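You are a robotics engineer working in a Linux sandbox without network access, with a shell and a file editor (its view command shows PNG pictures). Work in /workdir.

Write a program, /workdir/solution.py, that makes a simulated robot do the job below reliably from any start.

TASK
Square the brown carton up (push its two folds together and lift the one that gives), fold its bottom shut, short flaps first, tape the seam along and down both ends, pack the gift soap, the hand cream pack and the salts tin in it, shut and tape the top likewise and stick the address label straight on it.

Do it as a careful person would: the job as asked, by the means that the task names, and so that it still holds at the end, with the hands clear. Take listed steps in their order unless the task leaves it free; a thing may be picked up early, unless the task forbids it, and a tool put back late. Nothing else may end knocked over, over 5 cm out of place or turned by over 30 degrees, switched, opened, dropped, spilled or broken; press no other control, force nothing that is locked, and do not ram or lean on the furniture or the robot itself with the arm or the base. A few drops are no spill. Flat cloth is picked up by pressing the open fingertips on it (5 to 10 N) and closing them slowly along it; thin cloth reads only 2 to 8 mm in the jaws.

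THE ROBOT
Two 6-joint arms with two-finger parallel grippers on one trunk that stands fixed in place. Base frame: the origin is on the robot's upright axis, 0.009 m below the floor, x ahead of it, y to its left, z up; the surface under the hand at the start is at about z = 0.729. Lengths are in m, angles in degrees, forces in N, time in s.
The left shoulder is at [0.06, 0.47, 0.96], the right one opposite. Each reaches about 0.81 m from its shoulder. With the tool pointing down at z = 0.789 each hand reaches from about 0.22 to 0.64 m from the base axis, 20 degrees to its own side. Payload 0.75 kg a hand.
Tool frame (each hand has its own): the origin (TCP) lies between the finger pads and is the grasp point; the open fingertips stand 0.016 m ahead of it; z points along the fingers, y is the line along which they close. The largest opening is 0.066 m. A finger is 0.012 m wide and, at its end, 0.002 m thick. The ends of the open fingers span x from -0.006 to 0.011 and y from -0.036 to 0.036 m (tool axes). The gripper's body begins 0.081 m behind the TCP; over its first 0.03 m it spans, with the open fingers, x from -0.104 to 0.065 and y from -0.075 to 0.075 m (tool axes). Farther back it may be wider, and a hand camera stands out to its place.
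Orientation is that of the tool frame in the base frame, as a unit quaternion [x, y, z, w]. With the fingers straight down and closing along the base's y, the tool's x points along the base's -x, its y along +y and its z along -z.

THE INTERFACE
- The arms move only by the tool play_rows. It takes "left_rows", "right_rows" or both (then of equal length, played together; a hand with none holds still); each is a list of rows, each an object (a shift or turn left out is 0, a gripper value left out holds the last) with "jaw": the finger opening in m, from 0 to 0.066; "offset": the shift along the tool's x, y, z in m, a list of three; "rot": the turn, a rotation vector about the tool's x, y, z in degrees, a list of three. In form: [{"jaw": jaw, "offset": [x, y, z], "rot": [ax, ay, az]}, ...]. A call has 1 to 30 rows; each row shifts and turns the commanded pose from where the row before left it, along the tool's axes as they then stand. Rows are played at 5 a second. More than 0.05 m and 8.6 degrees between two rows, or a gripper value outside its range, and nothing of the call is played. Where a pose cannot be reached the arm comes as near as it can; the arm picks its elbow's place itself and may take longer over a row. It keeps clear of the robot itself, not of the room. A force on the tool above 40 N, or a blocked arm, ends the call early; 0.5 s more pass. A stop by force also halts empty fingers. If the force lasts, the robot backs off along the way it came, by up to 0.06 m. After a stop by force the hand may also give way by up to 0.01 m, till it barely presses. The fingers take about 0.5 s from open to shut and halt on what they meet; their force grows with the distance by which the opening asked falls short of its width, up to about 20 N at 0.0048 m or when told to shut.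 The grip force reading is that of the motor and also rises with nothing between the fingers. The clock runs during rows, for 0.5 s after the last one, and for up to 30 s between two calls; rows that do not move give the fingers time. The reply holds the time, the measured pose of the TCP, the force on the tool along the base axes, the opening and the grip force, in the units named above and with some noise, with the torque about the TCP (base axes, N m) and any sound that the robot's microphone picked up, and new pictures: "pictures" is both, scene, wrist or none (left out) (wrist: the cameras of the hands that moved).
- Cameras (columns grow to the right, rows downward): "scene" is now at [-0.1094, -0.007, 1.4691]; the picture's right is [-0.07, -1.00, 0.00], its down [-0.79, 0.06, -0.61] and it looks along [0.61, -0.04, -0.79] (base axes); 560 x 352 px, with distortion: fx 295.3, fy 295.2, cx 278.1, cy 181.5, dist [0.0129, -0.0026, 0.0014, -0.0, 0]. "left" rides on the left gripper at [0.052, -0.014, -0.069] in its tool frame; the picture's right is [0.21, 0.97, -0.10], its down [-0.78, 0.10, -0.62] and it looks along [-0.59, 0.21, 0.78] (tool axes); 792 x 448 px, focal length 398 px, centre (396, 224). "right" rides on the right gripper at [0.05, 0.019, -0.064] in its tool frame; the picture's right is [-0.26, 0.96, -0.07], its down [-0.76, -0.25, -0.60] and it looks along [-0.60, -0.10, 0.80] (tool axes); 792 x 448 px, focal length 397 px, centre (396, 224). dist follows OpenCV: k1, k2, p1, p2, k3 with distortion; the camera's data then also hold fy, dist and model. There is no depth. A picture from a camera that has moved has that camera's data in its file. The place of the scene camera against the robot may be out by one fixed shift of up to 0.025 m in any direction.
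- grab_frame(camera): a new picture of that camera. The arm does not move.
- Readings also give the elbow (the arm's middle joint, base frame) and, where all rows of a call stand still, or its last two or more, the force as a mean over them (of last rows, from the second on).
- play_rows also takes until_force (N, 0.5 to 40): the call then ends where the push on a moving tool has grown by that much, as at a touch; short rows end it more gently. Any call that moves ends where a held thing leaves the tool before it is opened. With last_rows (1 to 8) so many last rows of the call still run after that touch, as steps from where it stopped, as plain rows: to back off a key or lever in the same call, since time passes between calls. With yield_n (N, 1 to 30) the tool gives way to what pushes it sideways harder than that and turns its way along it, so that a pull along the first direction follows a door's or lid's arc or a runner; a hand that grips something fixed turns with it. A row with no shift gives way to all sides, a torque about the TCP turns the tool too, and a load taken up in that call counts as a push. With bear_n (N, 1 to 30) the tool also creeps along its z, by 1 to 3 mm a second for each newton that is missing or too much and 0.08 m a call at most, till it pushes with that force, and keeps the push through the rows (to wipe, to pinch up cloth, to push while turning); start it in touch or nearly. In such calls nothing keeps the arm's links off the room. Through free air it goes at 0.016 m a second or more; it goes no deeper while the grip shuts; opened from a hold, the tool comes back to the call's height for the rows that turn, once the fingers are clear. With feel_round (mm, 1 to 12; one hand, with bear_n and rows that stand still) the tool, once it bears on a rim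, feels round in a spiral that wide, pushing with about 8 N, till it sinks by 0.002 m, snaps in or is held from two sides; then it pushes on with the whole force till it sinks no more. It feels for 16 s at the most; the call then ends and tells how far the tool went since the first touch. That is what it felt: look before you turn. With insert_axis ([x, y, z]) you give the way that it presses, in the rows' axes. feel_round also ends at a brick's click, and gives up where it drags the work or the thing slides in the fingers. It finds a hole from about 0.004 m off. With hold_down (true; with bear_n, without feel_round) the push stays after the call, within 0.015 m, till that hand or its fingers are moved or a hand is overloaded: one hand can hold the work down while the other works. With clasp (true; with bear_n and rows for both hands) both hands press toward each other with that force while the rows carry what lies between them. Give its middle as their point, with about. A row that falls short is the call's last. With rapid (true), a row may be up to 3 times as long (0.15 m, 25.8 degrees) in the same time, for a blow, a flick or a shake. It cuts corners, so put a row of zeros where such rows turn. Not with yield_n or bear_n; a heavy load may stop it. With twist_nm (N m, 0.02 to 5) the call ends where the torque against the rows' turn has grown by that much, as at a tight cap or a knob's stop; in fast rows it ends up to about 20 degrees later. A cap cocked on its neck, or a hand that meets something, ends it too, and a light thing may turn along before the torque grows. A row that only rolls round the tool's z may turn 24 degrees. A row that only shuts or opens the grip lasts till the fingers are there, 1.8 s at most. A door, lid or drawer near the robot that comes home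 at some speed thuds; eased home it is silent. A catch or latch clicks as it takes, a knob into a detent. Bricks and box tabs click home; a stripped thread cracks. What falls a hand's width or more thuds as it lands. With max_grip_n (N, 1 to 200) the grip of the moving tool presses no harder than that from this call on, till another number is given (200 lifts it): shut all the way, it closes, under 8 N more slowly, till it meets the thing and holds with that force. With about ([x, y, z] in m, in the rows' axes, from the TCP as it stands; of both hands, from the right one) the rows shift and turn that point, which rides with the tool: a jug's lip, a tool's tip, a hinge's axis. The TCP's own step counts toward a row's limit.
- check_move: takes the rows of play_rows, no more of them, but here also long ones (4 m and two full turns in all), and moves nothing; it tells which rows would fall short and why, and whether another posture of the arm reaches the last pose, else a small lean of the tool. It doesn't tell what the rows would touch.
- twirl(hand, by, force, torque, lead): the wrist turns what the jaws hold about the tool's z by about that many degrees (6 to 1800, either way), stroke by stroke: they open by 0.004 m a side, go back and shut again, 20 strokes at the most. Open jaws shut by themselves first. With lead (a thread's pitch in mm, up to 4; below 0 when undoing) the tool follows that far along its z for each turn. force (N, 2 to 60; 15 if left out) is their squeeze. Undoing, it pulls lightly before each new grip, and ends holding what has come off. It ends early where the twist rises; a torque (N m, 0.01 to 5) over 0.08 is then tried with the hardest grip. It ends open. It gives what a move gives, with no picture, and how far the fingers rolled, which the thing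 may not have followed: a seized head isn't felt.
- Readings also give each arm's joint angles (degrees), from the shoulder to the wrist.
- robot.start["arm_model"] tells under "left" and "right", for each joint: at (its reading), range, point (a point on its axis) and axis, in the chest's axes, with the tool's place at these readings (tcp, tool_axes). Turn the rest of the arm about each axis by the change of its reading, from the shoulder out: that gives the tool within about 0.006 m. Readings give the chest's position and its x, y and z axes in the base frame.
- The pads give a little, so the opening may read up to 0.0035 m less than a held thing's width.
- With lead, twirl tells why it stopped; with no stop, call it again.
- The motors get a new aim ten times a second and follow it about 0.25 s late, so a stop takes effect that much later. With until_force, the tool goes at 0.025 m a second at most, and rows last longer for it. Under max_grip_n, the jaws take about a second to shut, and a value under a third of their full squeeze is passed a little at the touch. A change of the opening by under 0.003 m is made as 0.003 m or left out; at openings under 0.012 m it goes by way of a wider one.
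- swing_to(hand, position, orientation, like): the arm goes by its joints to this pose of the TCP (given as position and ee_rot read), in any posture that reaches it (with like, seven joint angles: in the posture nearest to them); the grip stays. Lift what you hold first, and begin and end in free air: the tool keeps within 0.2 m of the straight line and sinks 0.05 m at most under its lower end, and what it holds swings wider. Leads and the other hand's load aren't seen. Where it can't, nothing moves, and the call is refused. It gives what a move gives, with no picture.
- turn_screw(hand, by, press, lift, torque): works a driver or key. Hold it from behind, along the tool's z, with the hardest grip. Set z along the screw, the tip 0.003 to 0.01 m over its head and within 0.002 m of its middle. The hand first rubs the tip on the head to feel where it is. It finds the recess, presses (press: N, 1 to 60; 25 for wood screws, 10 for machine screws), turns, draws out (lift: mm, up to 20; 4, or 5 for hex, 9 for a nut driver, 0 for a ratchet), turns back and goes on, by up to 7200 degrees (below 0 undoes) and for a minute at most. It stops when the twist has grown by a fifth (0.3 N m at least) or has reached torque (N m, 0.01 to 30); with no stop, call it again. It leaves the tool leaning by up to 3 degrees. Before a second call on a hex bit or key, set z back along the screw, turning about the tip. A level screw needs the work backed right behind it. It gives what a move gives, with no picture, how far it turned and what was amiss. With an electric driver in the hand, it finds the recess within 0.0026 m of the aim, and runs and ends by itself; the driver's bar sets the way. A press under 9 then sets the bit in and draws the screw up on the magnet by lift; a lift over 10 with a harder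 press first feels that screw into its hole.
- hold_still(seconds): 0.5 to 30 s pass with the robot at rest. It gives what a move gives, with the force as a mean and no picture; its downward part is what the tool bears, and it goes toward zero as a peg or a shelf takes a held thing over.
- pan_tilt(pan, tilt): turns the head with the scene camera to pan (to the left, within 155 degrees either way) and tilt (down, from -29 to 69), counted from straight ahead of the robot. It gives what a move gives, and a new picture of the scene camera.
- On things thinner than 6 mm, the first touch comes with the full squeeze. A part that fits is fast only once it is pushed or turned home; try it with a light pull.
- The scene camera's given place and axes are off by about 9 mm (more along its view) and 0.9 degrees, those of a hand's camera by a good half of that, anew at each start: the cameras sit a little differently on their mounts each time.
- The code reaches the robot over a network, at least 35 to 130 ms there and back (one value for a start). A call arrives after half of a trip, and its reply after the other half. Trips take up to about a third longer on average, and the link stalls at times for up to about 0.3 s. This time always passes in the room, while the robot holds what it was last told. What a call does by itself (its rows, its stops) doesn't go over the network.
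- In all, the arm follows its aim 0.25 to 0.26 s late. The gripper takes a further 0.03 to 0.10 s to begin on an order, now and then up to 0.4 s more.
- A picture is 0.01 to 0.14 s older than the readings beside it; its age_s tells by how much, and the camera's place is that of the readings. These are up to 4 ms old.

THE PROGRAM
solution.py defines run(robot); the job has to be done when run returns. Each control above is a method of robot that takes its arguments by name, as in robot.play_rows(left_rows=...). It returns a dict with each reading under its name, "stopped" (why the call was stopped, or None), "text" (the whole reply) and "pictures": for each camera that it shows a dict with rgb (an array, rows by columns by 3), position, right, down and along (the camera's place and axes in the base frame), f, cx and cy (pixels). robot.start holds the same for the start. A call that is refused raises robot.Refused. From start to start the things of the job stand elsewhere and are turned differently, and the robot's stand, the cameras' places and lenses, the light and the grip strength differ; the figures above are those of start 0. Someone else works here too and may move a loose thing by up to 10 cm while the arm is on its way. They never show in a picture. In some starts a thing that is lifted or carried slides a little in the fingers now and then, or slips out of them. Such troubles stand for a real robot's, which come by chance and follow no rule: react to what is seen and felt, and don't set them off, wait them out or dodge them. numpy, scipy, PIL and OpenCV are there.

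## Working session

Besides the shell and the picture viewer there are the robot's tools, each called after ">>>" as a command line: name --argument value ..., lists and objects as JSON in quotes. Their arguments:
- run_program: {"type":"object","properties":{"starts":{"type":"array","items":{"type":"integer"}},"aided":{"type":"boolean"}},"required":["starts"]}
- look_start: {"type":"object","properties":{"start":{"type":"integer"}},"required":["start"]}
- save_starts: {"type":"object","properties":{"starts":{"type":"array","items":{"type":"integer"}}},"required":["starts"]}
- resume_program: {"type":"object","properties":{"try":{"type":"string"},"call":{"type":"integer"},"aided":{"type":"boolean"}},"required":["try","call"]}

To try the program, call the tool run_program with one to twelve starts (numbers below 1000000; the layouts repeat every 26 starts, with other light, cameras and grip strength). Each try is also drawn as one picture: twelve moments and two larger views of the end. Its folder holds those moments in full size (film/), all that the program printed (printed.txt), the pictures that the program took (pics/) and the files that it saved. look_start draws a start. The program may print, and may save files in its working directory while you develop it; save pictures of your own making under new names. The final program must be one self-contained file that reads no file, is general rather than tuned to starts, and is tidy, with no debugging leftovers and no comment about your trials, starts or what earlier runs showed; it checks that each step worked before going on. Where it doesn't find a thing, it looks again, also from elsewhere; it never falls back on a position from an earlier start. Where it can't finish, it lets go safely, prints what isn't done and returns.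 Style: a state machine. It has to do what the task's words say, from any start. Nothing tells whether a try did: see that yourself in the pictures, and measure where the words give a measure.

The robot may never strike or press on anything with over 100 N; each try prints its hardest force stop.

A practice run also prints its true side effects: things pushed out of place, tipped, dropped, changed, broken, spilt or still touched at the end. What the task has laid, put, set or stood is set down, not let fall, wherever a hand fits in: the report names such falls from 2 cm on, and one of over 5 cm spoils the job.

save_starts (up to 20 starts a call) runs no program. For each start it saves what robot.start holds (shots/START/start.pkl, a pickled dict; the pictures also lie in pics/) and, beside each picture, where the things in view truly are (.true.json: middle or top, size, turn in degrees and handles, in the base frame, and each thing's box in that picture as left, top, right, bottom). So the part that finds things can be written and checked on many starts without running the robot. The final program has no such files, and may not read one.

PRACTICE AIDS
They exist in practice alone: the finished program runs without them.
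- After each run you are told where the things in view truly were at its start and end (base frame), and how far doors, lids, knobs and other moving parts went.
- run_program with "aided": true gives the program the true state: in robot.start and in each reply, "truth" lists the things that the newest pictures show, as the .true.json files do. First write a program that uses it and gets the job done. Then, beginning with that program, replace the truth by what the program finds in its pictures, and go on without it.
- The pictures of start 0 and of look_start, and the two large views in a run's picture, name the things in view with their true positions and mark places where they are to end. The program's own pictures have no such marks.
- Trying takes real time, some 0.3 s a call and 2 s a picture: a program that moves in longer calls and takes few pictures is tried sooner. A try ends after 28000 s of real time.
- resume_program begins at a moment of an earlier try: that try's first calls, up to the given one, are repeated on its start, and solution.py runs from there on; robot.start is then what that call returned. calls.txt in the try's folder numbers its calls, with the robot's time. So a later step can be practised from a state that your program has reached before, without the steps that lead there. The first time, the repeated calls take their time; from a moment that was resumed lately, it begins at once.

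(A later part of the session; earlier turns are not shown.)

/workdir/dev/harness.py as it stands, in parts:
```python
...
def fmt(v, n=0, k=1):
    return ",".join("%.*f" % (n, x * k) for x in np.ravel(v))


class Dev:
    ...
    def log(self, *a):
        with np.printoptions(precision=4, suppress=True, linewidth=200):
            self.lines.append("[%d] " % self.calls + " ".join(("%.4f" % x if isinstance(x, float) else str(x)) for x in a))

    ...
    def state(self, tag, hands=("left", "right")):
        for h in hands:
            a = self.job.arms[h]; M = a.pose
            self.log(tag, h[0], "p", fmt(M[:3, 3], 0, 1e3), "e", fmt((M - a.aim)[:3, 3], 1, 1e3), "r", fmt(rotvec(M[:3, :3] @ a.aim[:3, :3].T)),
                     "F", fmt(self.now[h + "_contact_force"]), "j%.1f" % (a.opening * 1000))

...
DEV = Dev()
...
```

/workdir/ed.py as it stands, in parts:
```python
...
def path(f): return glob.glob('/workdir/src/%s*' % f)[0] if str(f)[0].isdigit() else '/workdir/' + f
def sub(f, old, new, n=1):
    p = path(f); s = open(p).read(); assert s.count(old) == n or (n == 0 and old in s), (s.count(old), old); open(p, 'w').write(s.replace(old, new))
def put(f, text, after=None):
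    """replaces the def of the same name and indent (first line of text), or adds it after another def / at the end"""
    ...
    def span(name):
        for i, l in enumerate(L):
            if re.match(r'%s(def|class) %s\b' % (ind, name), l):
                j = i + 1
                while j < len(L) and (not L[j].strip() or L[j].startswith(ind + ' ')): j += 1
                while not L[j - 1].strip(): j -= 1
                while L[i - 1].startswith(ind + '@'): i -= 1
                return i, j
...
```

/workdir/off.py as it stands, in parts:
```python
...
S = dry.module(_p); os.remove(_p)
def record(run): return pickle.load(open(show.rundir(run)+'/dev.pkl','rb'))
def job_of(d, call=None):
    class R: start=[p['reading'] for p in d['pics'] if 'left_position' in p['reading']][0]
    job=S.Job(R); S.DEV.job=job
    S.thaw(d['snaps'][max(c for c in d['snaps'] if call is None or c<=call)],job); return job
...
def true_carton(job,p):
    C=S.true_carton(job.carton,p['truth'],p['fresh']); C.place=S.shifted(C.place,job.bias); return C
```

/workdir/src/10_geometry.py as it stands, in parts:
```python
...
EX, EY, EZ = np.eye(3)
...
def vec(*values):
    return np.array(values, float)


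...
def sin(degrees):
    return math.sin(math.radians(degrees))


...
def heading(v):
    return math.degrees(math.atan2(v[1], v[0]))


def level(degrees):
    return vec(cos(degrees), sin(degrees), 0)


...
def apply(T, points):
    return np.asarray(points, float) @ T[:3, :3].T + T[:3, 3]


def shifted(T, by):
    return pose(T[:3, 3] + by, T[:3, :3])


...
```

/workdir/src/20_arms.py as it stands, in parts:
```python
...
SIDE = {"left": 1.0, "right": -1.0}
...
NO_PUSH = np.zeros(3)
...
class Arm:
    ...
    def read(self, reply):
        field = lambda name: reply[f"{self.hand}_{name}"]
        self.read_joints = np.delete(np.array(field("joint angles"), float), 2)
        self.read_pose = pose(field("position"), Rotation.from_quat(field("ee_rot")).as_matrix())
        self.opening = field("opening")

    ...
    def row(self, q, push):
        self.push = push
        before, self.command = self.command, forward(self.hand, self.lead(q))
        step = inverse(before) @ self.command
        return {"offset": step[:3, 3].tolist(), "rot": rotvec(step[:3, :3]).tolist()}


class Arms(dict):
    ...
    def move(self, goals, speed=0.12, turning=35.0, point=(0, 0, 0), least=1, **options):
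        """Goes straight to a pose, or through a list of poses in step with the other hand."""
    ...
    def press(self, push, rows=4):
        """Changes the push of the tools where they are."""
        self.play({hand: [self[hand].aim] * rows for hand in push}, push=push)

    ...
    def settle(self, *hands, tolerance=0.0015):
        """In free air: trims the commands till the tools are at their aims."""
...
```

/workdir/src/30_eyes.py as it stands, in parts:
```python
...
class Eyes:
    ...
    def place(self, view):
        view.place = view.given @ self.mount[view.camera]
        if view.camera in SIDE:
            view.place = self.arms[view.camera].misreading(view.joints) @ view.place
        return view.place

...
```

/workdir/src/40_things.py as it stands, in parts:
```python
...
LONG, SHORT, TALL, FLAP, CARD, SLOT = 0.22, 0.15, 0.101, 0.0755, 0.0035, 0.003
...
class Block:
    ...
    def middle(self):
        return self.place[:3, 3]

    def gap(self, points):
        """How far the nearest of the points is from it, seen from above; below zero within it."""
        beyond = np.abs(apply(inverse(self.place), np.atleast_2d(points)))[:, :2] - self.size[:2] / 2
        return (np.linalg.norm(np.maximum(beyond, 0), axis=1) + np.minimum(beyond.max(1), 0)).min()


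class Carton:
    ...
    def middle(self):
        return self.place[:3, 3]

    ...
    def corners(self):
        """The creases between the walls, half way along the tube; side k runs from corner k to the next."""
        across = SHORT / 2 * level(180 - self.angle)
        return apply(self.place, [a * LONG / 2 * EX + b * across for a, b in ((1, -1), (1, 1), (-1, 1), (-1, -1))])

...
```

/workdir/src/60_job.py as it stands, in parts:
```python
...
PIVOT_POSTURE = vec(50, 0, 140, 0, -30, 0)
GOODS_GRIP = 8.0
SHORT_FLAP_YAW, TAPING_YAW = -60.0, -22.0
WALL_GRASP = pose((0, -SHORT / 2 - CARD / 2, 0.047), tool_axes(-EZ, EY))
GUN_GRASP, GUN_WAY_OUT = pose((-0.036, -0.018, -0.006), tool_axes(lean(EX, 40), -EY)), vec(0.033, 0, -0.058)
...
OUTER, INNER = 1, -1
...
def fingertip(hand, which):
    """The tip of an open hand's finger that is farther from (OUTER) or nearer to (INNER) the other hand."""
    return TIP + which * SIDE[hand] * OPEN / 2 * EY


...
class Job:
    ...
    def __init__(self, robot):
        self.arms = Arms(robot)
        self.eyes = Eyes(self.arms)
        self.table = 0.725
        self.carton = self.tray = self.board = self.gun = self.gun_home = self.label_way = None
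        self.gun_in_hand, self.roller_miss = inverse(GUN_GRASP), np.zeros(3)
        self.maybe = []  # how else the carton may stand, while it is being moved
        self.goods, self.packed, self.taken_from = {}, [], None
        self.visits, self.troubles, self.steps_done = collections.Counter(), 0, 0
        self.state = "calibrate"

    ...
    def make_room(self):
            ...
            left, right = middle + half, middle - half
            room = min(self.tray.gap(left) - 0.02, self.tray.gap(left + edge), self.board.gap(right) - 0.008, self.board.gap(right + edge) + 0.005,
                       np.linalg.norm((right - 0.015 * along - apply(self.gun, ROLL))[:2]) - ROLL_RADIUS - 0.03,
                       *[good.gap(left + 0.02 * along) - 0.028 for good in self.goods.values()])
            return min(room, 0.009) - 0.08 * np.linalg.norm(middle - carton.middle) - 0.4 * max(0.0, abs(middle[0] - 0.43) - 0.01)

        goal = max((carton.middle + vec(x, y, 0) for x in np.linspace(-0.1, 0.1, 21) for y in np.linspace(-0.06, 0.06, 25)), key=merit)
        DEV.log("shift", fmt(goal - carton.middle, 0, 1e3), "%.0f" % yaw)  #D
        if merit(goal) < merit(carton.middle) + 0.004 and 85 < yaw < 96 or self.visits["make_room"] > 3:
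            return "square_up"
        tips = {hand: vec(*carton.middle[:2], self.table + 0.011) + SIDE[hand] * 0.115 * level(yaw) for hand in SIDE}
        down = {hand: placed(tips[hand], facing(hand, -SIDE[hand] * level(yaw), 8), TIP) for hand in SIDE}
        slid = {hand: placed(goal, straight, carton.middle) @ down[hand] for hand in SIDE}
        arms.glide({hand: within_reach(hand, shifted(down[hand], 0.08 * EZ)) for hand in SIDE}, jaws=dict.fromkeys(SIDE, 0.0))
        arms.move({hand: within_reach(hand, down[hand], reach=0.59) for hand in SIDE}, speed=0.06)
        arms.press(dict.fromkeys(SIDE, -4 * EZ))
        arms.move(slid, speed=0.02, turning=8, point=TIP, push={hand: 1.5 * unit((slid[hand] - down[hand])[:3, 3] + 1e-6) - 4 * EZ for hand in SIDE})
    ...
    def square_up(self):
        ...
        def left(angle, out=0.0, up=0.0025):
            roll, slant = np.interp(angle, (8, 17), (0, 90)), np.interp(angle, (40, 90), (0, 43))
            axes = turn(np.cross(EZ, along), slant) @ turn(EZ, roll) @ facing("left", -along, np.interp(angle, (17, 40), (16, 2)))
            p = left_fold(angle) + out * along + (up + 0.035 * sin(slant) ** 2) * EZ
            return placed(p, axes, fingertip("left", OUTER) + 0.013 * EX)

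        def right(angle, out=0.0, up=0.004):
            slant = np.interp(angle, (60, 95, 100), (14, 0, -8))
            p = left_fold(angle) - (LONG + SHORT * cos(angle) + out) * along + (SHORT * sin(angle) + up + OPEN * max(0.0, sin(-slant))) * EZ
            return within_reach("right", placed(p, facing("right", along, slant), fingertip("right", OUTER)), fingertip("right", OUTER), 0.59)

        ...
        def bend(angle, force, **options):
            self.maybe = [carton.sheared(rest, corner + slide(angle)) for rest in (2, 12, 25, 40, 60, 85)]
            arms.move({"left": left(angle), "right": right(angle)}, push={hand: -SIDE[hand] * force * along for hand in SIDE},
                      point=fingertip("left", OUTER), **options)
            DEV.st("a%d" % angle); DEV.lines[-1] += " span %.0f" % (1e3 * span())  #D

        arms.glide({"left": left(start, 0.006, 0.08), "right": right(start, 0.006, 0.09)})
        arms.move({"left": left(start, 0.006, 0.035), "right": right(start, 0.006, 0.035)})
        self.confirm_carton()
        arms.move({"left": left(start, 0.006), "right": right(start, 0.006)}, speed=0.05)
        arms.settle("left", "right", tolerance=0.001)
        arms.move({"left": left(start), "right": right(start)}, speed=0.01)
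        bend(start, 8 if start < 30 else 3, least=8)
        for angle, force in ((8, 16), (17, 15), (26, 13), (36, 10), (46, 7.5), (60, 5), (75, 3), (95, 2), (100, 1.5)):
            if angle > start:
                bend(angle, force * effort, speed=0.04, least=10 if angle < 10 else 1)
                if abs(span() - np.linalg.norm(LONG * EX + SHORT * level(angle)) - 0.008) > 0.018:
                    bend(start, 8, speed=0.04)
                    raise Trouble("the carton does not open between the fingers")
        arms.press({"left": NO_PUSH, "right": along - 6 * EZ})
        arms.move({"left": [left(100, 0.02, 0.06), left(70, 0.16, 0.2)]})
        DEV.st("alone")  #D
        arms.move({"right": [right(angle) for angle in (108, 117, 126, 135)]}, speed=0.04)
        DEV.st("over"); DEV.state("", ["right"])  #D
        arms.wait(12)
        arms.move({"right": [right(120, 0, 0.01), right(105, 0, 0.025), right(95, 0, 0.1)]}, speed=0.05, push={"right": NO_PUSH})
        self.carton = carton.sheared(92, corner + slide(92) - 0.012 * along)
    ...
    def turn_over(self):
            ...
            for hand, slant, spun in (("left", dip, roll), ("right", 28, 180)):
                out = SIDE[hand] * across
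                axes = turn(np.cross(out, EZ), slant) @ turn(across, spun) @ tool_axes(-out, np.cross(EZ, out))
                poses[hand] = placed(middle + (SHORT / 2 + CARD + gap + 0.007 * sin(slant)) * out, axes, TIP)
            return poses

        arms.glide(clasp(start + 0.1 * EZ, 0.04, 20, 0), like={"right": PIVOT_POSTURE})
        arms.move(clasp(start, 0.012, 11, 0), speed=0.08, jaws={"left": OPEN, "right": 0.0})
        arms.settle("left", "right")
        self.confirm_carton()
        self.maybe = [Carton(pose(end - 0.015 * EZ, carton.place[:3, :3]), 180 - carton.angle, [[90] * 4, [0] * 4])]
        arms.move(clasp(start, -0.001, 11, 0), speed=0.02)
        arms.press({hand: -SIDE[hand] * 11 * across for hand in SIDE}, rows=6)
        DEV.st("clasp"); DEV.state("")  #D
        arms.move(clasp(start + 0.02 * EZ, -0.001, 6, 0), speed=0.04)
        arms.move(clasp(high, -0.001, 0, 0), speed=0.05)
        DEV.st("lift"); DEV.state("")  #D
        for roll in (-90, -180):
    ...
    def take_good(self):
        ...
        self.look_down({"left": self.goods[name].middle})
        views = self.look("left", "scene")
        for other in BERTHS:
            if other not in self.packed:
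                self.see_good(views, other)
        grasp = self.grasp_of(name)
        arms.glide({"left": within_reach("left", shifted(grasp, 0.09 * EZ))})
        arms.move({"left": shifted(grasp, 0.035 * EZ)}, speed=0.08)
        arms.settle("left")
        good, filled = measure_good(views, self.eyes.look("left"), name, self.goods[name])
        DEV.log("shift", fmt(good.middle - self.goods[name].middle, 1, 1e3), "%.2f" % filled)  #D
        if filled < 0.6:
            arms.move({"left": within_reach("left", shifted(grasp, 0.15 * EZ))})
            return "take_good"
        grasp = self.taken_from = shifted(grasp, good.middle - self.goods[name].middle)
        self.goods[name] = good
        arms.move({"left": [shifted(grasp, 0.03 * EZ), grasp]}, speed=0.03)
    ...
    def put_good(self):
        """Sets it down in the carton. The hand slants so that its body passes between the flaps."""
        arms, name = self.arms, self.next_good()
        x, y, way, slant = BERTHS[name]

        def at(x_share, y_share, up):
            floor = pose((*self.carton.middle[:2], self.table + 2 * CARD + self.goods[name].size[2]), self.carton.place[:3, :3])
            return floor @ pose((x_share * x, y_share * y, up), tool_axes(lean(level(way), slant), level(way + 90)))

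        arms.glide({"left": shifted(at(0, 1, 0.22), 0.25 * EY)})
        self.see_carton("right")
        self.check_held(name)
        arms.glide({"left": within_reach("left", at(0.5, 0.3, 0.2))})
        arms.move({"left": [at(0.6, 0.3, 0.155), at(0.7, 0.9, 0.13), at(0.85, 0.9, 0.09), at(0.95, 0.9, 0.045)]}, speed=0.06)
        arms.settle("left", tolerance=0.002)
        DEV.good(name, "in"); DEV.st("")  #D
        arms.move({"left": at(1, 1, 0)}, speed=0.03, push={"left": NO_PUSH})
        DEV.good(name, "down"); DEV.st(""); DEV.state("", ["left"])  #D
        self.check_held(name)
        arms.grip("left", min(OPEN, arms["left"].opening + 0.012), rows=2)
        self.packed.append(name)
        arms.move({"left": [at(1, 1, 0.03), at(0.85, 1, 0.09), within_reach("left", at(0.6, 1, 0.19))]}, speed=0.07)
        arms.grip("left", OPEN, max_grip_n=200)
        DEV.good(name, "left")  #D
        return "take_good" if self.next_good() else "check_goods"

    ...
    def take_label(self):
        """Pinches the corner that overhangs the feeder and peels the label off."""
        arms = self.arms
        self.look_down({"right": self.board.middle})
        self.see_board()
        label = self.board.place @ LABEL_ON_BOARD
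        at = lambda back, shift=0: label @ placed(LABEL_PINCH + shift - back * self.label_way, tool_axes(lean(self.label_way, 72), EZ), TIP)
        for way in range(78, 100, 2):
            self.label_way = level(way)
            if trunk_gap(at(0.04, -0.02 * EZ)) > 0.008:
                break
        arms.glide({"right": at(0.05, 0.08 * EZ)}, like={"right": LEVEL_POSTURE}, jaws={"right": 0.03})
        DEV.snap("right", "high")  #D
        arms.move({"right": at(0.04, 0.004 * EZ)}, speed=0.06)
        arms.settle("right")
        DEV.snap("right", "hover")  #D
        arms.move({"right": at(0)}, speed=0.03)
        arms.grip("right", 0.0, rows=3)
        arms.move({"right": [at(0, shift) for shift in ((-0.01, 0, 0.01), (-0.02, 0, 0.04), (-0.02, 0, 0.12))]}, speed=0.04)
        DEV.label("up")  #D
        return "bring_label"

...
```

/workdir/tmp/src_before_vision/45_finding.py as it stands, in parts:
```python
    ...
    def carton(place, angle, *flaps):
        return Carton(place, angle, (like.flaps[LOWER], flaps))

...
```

```bash
cd /workdir && cat off.py && cat rec.py && cat src/40_things.py && cat src/10_geometry.py | grep -A1 '^def' | grep def
```

```text
"""offline helpers: the program's module, and views of a recorded run placed by that run's calibration"""
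import sys; sys.path.insert(0,'/workdir')
import show, pickle, subprocess, numpy as np, cv2, dry, os
np.set_printoptions(precision=4, suppress=True, linewidth=180)
_p='/workdir/tmp/_off%d.py'%os.getpid()
subprocess.run(['/workdir/mk.py','-o',_p]+(['aid'] if os.path.exists('/workdir/dev/aid.py') else []),check=True)
S = dry.module(_p); os.remove(_p)
def record(run): return pickle.load(open(show.rundir(run)+'/dev.pkl','rb'))
def job_of(d, call=None):
    class R: start=[p['reading'] for p in d['pics'] if 'left_position' in p['reading']][0]
    job=S.Job(R); S.DEV.job=job
    S.thaw(d['snaps'][max(c for c in d['snaps'] if call is None or c<=call)],job); return job
def view_of(job,p):
    pic=dict(p['pic'],rgb=cv2.imdecode(p['png'],1)[:,:,::-1])
    for a in job.arms.values(): a.read(p['reading'])
    job.arms.call=lambda *a,**k: dict(pictures={p['cam']:pic})
    v=job.eyes.look(p['cam']); del job.arms.call; return v
def pic(d,call): return min(d['pics'],key=lambda p:abs(p['call']-call))
def dump(ims,cols=3,w=475):
    ims=[cv2.resize(i,None,fx=w/i.shape[1],fy=w/i.shape[1],interpolation=cv2.INTER_AREA if w<i.shape[1] else cv2.INTER_CUBIC) for i in ims]
    cv2.imwrite('/workdir/tmp/a.png',show.mosaic([i[:,:,::-1] if i.ndim==3 else np.dstack([i]*3) for i in ims],cols))

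def draw(v,shape,col=(0,255,0),im=None,z=1):
    if im is None: im=cv2.resize(v.rgb,None,fx=z,fy=z,interpolation=cv2.INTER_CUBIC)
    z=im.shape[1]/v.rgb.shape[1]; a,b,t,sp=S.edge_pieces(shape,v); C=S.corners_of(shape)
    P=[(v.project(C[a]*(1-u)+C[b]*u)+0.5)*z-0.5 for u in (t-sp/4,t+sp/4)]
    for p,q in zip(*P): cv2.line(im,tuple((p*16).astype(int)),tuple((q*16).astype(int)),col,1,cv2.LINE_AA,4)
    return im
def crop(v,im,shape,m=0.1,asp=1.5):
    z=im.shape[1]/v.rgb.shape[1]; P=np.clip(v.project(S.corners_of(shape)),0,v.rgb.shape[1::-1])*z; c=(P.min(0)+P.max(0))/2; w=max(np.ptp(P[:,0]),np.ptp(P[:,1])*asp,20)*(1+m)
    return cv2.getRectSubPix(im,(int(w),int(w/asp)),tuple(np.round(c)))
def true_carton(job,p):
    C=S.true_carton(job.carton,p['truth'],p['fresh']); C.place=S.shifted(C.place,job.bias); return C
#!/usr/bin/env python3
"""rec.py RUN l|r c0 c1: readings"""
import sys; sys.path.insert(0,'/workdir')
from off import *
d=record(sys.argv[1]); f=S.fmt
for r in d['rec']:
    if int(sys.argv[3])<=r['call']<=int(sys.argv[4]) and r['what'][0]!='grab_frame':
        for h in ('left','right'):
            if h[0] in sys.argv[2]:
                a=job_of(d,r['call']).arms[h]
                print(r['call'],h[0],'p',f(a.pose[:3,3],0,1e3),'e',f((a.pose-a.aim)[:3,3],0,1e3),'q',f(a.joints),'F',f(r['reply'][h+'_contact_force']),'ff',f(a.push[:3]),'j',f(a.opening,1,1e3),r['reply'].get('heard') or '',(r['reply'].get('stopped') or '')[:int(sys.argv[5]) if len(sys.argv)>5 else 0])
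# ---------------------------------------------------------------- the things

LONG, SHORT, TALL, FLAP, CARD, SLOT = 0.22, 0.15, 0.101, 0.0755, 0.0035, 0.003
FAR, LEFT, NEAR, RIGHT = range(4)
LOWER, UPPER = range(2)
SOAP, CREAM, TIN = "gift soap", "hand cream pack", "salts tin"
USUAL_SIZE = {SOAP: (0.084, 0.052, 0.032), CREAM: (0.1, 0.036, 0.034), TIN: (0.052, 0.052, 0.045)}
HUE = {SOAP: (278, 55), CREAM: (52, 22), TIN: (175, 55), "gun": (0, 28)}
BOARD_SIZE, TRAY_SIZE, LABEL_SIZE = vec(0.33, 0.27, 0.008), vec(0.16, 0.26, 0.012), vec(0.114, 0.076, 0.0005)
GUN_ON_BOARD, LABEL_ON_BOARD = pose((-0.002, 0.075, 0.033)), pose((0.0055, -0.07, 0.079))
# In the tape gun's frame, x points to its nose and y toward the roll.
ROLLER, ROLLER_RADIUS = vec(0.141, -0.050, 0), 0.0123
ROLL, ROLL_RADIUS = vec(0.036, 0.009, 0), 0.0543
HANDLE, HANDLE_SIZE, HANDLE_ROUNDING = vec(-0.0875, -0.018, 0), vec(0.129, 0.0216, 0.032), 0.0048


class Block:
    """A thing that stands level, as the box round it."""

    def __init__(self, place, size, lying=False):
        self.place, self.size, self.lying = place, vec(*size), lying

    @property
    def middle(self):
        return self.place[:3, 3]

    def gap(self, points):
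        """How far the nearest of the points is from it, seen from above; below zero within it."""
        beyond = np.abs(apply(inverse(self.place), np.atleast_2d(points)))[:, :2] - self.size[:2] / 2
        return (np.linalg.norm(np.maximum(beyond, 0), axis=1) + np.minimum(beyond.max(1), 0)).min()


class Carton:
    """The carton's walls and flaps. Its x runs along the long walls and its z along the tube."""

    def __init__(self, place, angle, flaps=np.zeros((2, 4))):
        self.place, self.angle = place, angle
        self.flaps = np.array(flaps, float)  # how far each is folded in, by end and side

    @property
    def middle(self):
        return self.place[:3, 3]

    @property
    def upright(self):
        return self.place[2, 2] > 0.5

    @property
    def shut(self):
        return self.flaps[UPPER, [LEFT, RIGHT]].min() > 65

    def sheared(self, angle, corner):
        """The carton at another angle, with its first crease at a given place."""
        other = Carton(self.place, angle, self.flaps)
        return Carton(shifted(self.place, corner - other.corners()[0]), angle, self.flaps)

    def corners(self):
        """The creases between the walls, half way along the tube; side k runs from corner k to the next."""
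        across = SHORT / 2 * level(180 - self.angle)
        return apply(self.place, [a * LONG / 2 * EX + b * across for a, b in ((1, -1), (1, 1), (-1, 1), (-1, -1))])

    def hinge(self, side, end=UPPER):
        """The frame of a flap's hinge: x inward, z out of the tube."""
        a, b = self.corners()[[side, (side + 1) % 4]]
        inward, out = unit(np.cross(self.place[:3, 2], b - a)), self.place[:3, 2] * (2 * end - 1)
        height = TALL / 2 - CARD * (side in (NEAR, FAR))
        return pose((a + b) / 2 + height * out, np.column_stack([inward, np.cross(out, inward), out]))

    def top(self):
        """The frame of the shut upper face."""
        return self.place @ pose((0, 0, TALL / 2 + CARD / 2))

    def shape(self):
        parts = []
        for side in range(4):
            half = (SHORT, LONG)[side % 2] / 2
            hinges = [self.hinge(side, end) for end in (LOWER, UPPER)]
            parts.append(slab(hinges[UPPER], (-CARD, 0), (-half, half), (-np.linalg.norm((hinges[UPPER] - hinges[LOWER])[:3, 3]), 0)))
            parts += [slab(hinge @ pose(R=turn(EY, fold)), (-CARD, 0), (SLOT - half, half - SLOT), (0, FLAP)) for hinge, fold in zip(hinges, self.flaps[:, side])]
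        return parts


def vec(*values):
def unit(v):
def sin(degrees):
def cos(degrees):
def wrap(degrees, period=360.0):
def heading(v):
def level(degrees):
def lean(toward, degrees):
def spin(vector):
def turn(axis, degrees):
def rotvec(R):
def pose(p=(0, 0, 0), R=np.eye(3)):
def inverse(T):
def apply(T, points):
def shifted(T, by):
def between(A, B, share, point=(0, 0, 0)):
def placed(p, R, point):
def tool_axes(fingers, closing):
def box(xs, ys, zs):
```

```bash
cd /workdir && cat > sq.py <<'E'
import sys,glob; sys.path.insert(0,'/workdir')
from off import *
from multiprocessing import Pool
def one(run):
    try: d=record(run)
    except Exception as e: return []
    out=[]; f=S.fmt
    tags=[p for p in d['pics'] if p['tag'].startswith('square_up:a')]
    for i,p in enumerate(tags):
        if p['tag'].endswith(':a2') and i+1<len(tags) and tags[i+1]['tag'].endswith(':a8'):
            c=p['call']; row=[]
            for cc in (c-3,c-2,c-1,tags[i+1]['call']-1):
                job=job_of(d,cc)
                tz=[q for q in d['pics'] if q['call']<=c-3 and q['truth']][-1]
                C=true_carton(job,tz); t0=C.middle[2]-0.0065
                al=S.level(S.heading(C.place[:,0])); cs=C.corners()
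                tl,trr=[S.apply(job.arms[h].pose,S.fingertip(h,1)) for h in S.SIDE]
                row.append('L%s R%s'%(f([(tl-cs[0])@al,tl[2]-t0],1,1e3),f([(cs[2]-trr)@al,trr[2]-t0],1,1e3)))
            a8=true_carton(job,tags[i+1])
            out.append('%s bz%.1f dt%.1f '%(run,job.bias[2]*1e3,(job.table-t0)*1e3)+' | '.join(row)+' a%.0f'%a8.angle)
    return out
runs=[]
for r in sys.argv[1:]:
    runs+=['%s:%s'%(r,x.split('start')[1]) for x in sorted(glob.glob('runs/%03d_start*'%int(r)))]
with Pool(4) as P:
    for o in P.map(one,runs):
        for l in o: print(l)
E
nproc; free -g | head -2; time ./py sq.py 77 79 81
```

```text
2
               total        used        free      shared  buff/cache   available
Mem:               3           0           3           0           0           3
77:0 bz1.5 dt-0.3 L5.6,2.6 R6.3,9.2 | L0.1,3.4 R-0.0,10.3 | L-0.5,3.8 R-1.0,10.3 | L-1.0,3.7 R-1.1,19.7 a6
77:11 bz1.1 dt-0.2 L7.0,2.3 R6.8,9.2 | L2.9,1.7 R2.6,8.5 | L-0.9,2.3 R-0.5,9.4 | L-2.7,2.4 R-0.7,18.6 a6
77:4 bz1.7 dt-0.2 L5.5,1.8 R6.3,9.7 | L0.4,1.9 R0.8,10.5 | L-0.6,1.6 R-0.5,10.0 | L-1.3,1.6 R-0.7,16.7 a5
79:31 bz2.0 dt-0.0 L6.7,1.2 R5.5,9.3 | L1.9,0.8 R3.5,8.3 | L-1.2,1.1 R0.0,8.5 | L-1.7,1.6 R-0.7,19.5 a6
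79:35 bz1.1 dt0.1 L7.4,1.3 R5.4,9.4 | L4.0,1.3 R-0.2,10.5 | L1.1,1.4 R-1.9,10.1 | L0.0,1.6 R-1.8,17.5 a5
79:38 bz0.4 dt-0.0 L5.5,1.0 R7.3,9.6 | L0.4,3.4 R1.1,11.2 | L-1.3,3.6 R-0.6,11.5 | L-3.0,3.9 R-0.1,21.0 a6
79:41 bz3.5 dt-0.3 L6.5,2.0 R6.4,9.0 | L1.5,2.5 R0.6,10.1 | L-0.3,3.0 R-0.8,10.0 | L-1.5,3.1 R-0.3,17.9 a5
79:42 bz-1.1 dt-0.0 L5.0,3.5 R9.0,6.6 | L-0.9,2.9 R4.4,7.4 | L-1.8,3.0 R0.3,8.0 | L-2.8,3.1 R0.7,16.4 a2
79:42 bz-1.1 dt-0.0 L4.3,1.4 R6.7,8.0 | L-0.0,2.0 R3.4,7.9 | L-2.3,2.6 R1.0,8.0 | L-2.9,2.5 R0.5,17.4 a2
79:46 bz1.1 dt-0.0 L9.1,0.5 R5.9,9.3 | L2.3,1.0 R0.0,10.4 | L1.0,1.2 R-1.6,10.6 | L0.1,1.4 R-1.3,19.5 a6
79:49 bz0.2 dt-0.2 L3.8,1.9 R7.1,9.4 | L-1.3,2.1 R0.7,10.5 | L-1.6,2.2 R-0.3,9.7 | L-1.9,2.0 R-1.0,20.7 a6
79:50 bz-2.5 dt-0.0 L5.8,2.0 R7.2,9.5 | L2.6,3.0 R2.3,8.3 | L-0.6,3.7 R-0.2,8.9 | L-1.8,3.7 R-0.6,20.5 a6
81:15 bz4.0 dt-0.3 L6.3,1.7 R7.4,6.8 | L0.6,1.6 R0.9,10.5 | L-0.3,1.4 R-0.7,10.1 | L-18.8,3.5 R-36.6,29.1 a2
81:15 bz4.0 dt-0.3 L6.2,2.8 R5.8,9.3 | L0.5,3.1 R-1.2,12.8 | L-18.5,4.7 R-20.3,15.9 | L-36.1,7.9 R-44.4,33.5 a2
81:15 bz4.0 dt-0.3 L7.9,0.3 R7.9,8.5 | L2.0,3.9 R1.0,11.9 | L-0.3,4.0 R-16.7,15.1 | L-39.9,9.4 R-47.1,34.9 a2
81:15 bz4.0 dt-0.3 L7.5,2.3 R6.4,9.5 | L2.8,2.2 R-0.4,9.9 | L1.3,2.7 R-2.5,9.5 | L0.8,2.8 R-2.1,19.5 a5
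81:20 bz1.0 dt-0.0 L7.4,1.6 R6.9,8.5 | L1.5,3.0 R0.9,10.2 | L1.1,2.3 R-1.9,11.7 | L0.0,2.2 R-1.3,20.2 a6
81:53 bz2.4 dt-0.2 L5.6,1.9 R6.0,8.8 | L-0.6,3.6 R0.4,10.0 | L0.0,3.5 R-1.2,9.9 | L-1.4,3.4 R-0.7,20.4 a6
81:54 bz0.7 dt-0.2 L5.8,2.1 R7.8,8.6 | L0.7,2.4 R-0.3,13.8 | L-19.7,4.9 R-17.9,15.9 | L-44.1,8.0 R-34.3,35.4 a2
81:54 bz0.7 dt-0.2 L6.0,2.2 R6.4,8.6 | L3.8,0.2 R0.2,11.4 | L0.4,0.6 R-1.1,11.1 | L-0.6,0.2 R-1.1,20.8 a6
81:55 bz-0.4 dt-0.0 L7.1,1.0 R6.3,7.5 | L0.5,4.7 R-0.1,11.7 | L-17.6,6.5 R-18.6,14.9 | L-38.9,9.7 R-38.5,31.8 a2
81:55 bz-0.4 dt-0.0 L5.1,2.5 R6.9,9.5 | L0.5,1.9 R0.4,9.5 | L-0.7,1.9 R-0.1,9.4 | L-1.4,2.1 R-0.8,17.6 a5
81:58 bz3.7 dt-0.0 L7.6,2.6 R8.6,7.2 | L3.1,3.3 R2.7,8.5 | L0.0,3.3 R0.0,8.7 | L-0.8,3.0 R-0.1,19.7 a6
81:59 bz-2.9 dt-0.3 L6.2,1.9 R6.3,9.3 | L1.0,1.4 R-0.2,9.9 | L0.5,1.4 R-1.4,9.7 | L-0.5,1.5 R-1.4,21.2 a7
81:60 bz1.2 dt-0.3 L5.4,2.3 R5.7,10.0 | L0.1,2.5 R0.1,11.0 | L-0.5,2.4 R-0.4,10.8 | L-1.1,2.5 R-1.3,20.0 a6
81:62 bz-0.1 dt-0.0 L5.4,2.9 R5.8,9.2 | L1.1,2.9 R1.8,8.4 | L-0.0,2.4 R-0.3,8.4 | L-0.4,2.5 R-1.3,20.7 a7
81:65 bz1.0 dt-0.0 L5.0,2.3 R7.7,8.0 | L3.0,1.5 R2.6,9.8 | L-0.5,1.6 R-1.2,10.6 | L-1.6,2.0 R-1.6,22.0 a6
real	0m3.758s
user	0m4.361s
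sys	0m2.012s
```

```bash
cd /workdir && cat ed.py | head -50; ./py - <<'E'
from ed import *
put(20,'''    def settle(self, ways, tolerance=0.0015):
        """Comes to the aims along the same short ways again and again, and trims the commands till the tools arrive there."""
        for _ in range(6):
            off = [self[hand] for hand in ways if (np.abs(self[hand].pose - self[hand].aim)[:3, 3] > tolerance).any()]
            DEV.state("settle", [arm.hand for arm in off])  #D
            if not off:
                break
            for arm in off:
                arm.trim = arm.trim + 0.8 * (arm.aim_joints - arm.joints)
            self.move({arm.hand: [shifted(arm.aim, -ways[arm.hand]), arm.aim] for arm in off}, least=3)
        DEV.state("settled", ways)  #D
''')
sub(60,'''        arms.settle("left", "right", tolerance=0.001)
        arms.move({"left": left(start), "right": right(start)}, speed=0.01)
''','''        arms.settle(dict.fromkeys(SIDE, DESCENT), 0.002)
        arms.move({"left": left(start, 0.006, 0), "right": right(start, 0.006, -SHORT * sin(start))}, speed=0.02); arms.press(dict.fromkeys(SIDE, -4 * EZ))  #D
        DEV.log("touch", fmt([apply(arms[h].pose, fingertip(h, OUTER))[2] - self.table for h in SIDE], 1, 1e3), "%.0f" % (1e3 * self.board.gap(carton.corners()[2])))  #D
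        arms.move({"left": left(start, 0.006), "right": right(start, 0.006)}, speed=0.02, push=dict.fromkeys(SIDE, NO_PUSH))  #D
        arms.move({"left": left(start, 0.001), "right": right(start, 0.001)}, speed=0.01)
        arms.settle({hand: -0.007 * SIDE[hand] * along for hand in SIDE}, vec(0.003, 0.002, 0.0006))
''')
sub(60,'''        arms.settle("left", "right")
''','''        arms.settle(dict.fromkeys(SIDE, DESCENT))
''')
sub(60,'''arms.settle("left")''','''arms.settle({"left": DESCENT})''')
sub(60,'''arms.settle("left", tolerance=0.002)''','''arms.settle({"left": DESCENT})''')
import re
s=open('src/60_job.py').read().replace('arms.settle("right")','arms.settle({"right": DESCENT})').replace('GOODS_GRIP = 8.0\n','GOODS_GRIP = 8.0\nDESCENT = -0.012 * EZ\n'); open('src/60_job.py','w').write(s)
E
grep -n "settle" src/*.py dry.py | cut -c1-150; cat mk.py
```

```text
"""helpers for editing src: put(file, 'def name', text) replaces a def/class block; sub(file, old, new)"""
import re, glob
def path(f): return glob.glob('/workdir/src/%s*' % f)[0] if str(f)[0].isdigit() else '/workdir/' + f
def sub(f, old, new, n=1):
    p = path(f); s = open(p).read(); assert s.count(old) == n or (n == 0 and old in s), (s.count(old), old); open(p, 'w').write(s.replace(old, new))
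def put(f, text, after=None):
    """replaces the def of the same name and indent (first line of text), or adds it after another def / at the end"""
    p = path(f); L = open(p).read().split('\n'); text = text.strip('\n')
    m = re.search(r'^( *)(def|class) (\w+)', text, re.M); ind = m.group(1)
    def span(name):
        for i, l in enumerate(L):
            if re.match(r'%s(def|class) %s\b' % (ind, name), l):
                j = i + 1
                while j < len(L) and (not L[j].strip() or L[j].startswith(ind + ' ')): j += 1
                while not L[j - 1].strip(): j -= 1
                while L[i - 1].startswith(ind + '@'): i -= 1
                return i, j
    s = span(m.group(3)); gap = [''] * (1 if ind else 2)
    if s: L[s[0]:s[1]] = text.split('\n')
    elif after: j = span(after)[1]; L[j:j] = gap + text.split('\n')
    else:
        while not L[-1].strip(): L.pop()
        L += gap + text.split('\n') + ['']
    open(p, 'w').write('\n'.join(L))
def puts(f, text, after=None):
    ind = re.search(r'^( *)(def|class) ', text, re.M).group(1)
    for part in re.split(r'\n\n+(?=%s(?:def|class|@)\b)' % ind, text.strip('\n')):
        put(f, part, after); after = re.search(r'(?:def|class) (\w+)', part).group(1)
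def drop(f, name, ind='    '):
    put(f, '%sdef %s(): @@DROP' % (ind, name)); p = path(f); s = open(p).read()
    open(p, 'w').write(re.sub(r'\n\n+ *def \w+\(\): @@DROP', '', s))
src/20_arms.py:254:    def settle(self, ways, tolerance=0.0015):
src/20_arms.py:258:            DEV.state("settle", [arm.hand for arm in off])  #D
src/20_arms.py:264:        DEV.state("settled", ways)  #D
src/60_job.py:329:        arms.settle(dict.fromkeys(SIDE, DESCENT), 0.002)
src/60_job.py:334:        arms.settle({hand: -0.007 * SIDE[hand] * along for hand in SIDE}, vec(0.003, 0.002, 0.0006))
src/60_job.py:639:        arms.settle(dict.fromkeys(SIDE, DESCENT))
src/60_job.py:677:        arms.settle({"left": DESCENT})
src/60_job.py:713:        arms.settle({"left": DESCENT})
src/60_job.py:777:        arms.settle({"right": DESCENT})
src/60_job.py:795:        arms.settle({"right": DESCENT})
#!/usr/bin/env python3
"""mk.py [-r RUN[:start] CALL|STATE] [-f FIRST] [-s STOP,..] [--final] [--dry] extra...: builds solution.py from src/*.py (+ dev/harness.py + dev/extra.py)"""
import sys, pickle, base64, zlib, py_compile, show, glob, argparse, re
ap = argparse.ArgumentParser(); ap.add_argument('-r', nargs=2); ap.add_argument('-f'); ap.add_argument('-s', default=''); ap.add_argument('-o', default='/workdir/solution.py')
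ap.add_argument('--final', action='store_true'); ap.add_argument('--dry', action='store_true'); ap.add_argument('extra', nargs='*'); a = ap.parse_args()
s = ''.join(open(f).read() for f in sorted(glob.glob('/workdir/src/*.py')))
if a.final:
    s = ''.join(l for l in s.splitlines(True) if not l.rstrip().endswith('#D'))
else:
    s += open('/workdir/dev/harness.py').read() + 'STOP = %r\nFIRST = %r\nRESUME = None\n' % (a.s.split(','), a.f)
    if a.r:
        d = pickle.load(open(show.rundir(a.r[0]) + '/dev.pkl', 'rb'))
        if a.r[1].isdigit(): call = int(a.r[1])
        else:
            name, _, nth = a.r[1].partition('#')
            call = int(re.findall(r'\[(\d+)\] == %s ' % name, open(show.rundir(a.r[0]) + '/log.txt').read())[int(nth or 0)])
        truth = dict(d['truth0']); reading = {}
        if d['pics'] and d['pics'][0]['call'] <= call: truth.update(d['pics'][0]['truth']); reading.update(d['pics'][0]['reading'])
        for r in d['rec']:
            if r['call'] <= call: truth.update({t['name']: t for t in r['reply'].get('truth') or []}); reading.update(r['reply'])
        if 'left_position' not in reading: reading = dict([r['reply'] for r in d['rec'] if 'left_position' in r['reply']][0])
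        reading.pop('truth', 0); reading = {k: v for k, v in reading.items() if not k.startswith(('heard', 'stop')) and 'out of reach' not in k}
        blob = dict(truth=truth, job=d['snaps'][call], call=call, reading=reading)
        s += 'RESUME = pickle.loads(zlib.decompress(base64.b64decode(%r)))\n' % base64.b64encode(zlib.compress(pickle.dumps(blob)))
        print('resume', show.rundir(a.r[0])[9:], call)
    s += ''.join(open('/workdir/dev/' + f + '.py').read() for f in a.extra)
open(a.o, 'w').write(s); py_compile.compile(a.o, doraise=True)
if a.dry:
    import dry; dry.main(*([a.r[0], call] if a.r else []))
```

```bash
cd /workdir && ./py - <<'E'
from ed import *
sub(60,'''or self.visits["make_room"] > 3:''','''or self.visits["make_room"] > 3 + 3 * self.visits["square_up"]:''')
sub(60,'''def right(angle, out=0.0, up=0.004):''','''def right(angle, out=0.0, up=self.fold_height):''')
sub(60,'''                if abs(span() - np.linalg.norm(LONG * EX + SHORT * level(angle)) - 0.008) > 0.018:
                    bend(start, 8, speed=0.04)
''','''                excess = span() - np.linalg.norm(LONG * EX + SHORT * level(angle)) - 0.008
                if abs(excess) > 0.018:
                    bend(start, 8 if excess > 0 else 0, speed=0.04)
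                    self.fold_height += math.copysign(0.001, excess)
''')
sub(60,'''        self.table = 0.725
''','''        self.table, self.fold_height = 0.725, 0.004
''')
E
./mk.py -s review aid && ./py dry.py 0 5 | cut -c1-200; ./mk.py -s review aid
```

```text
(no output)
```

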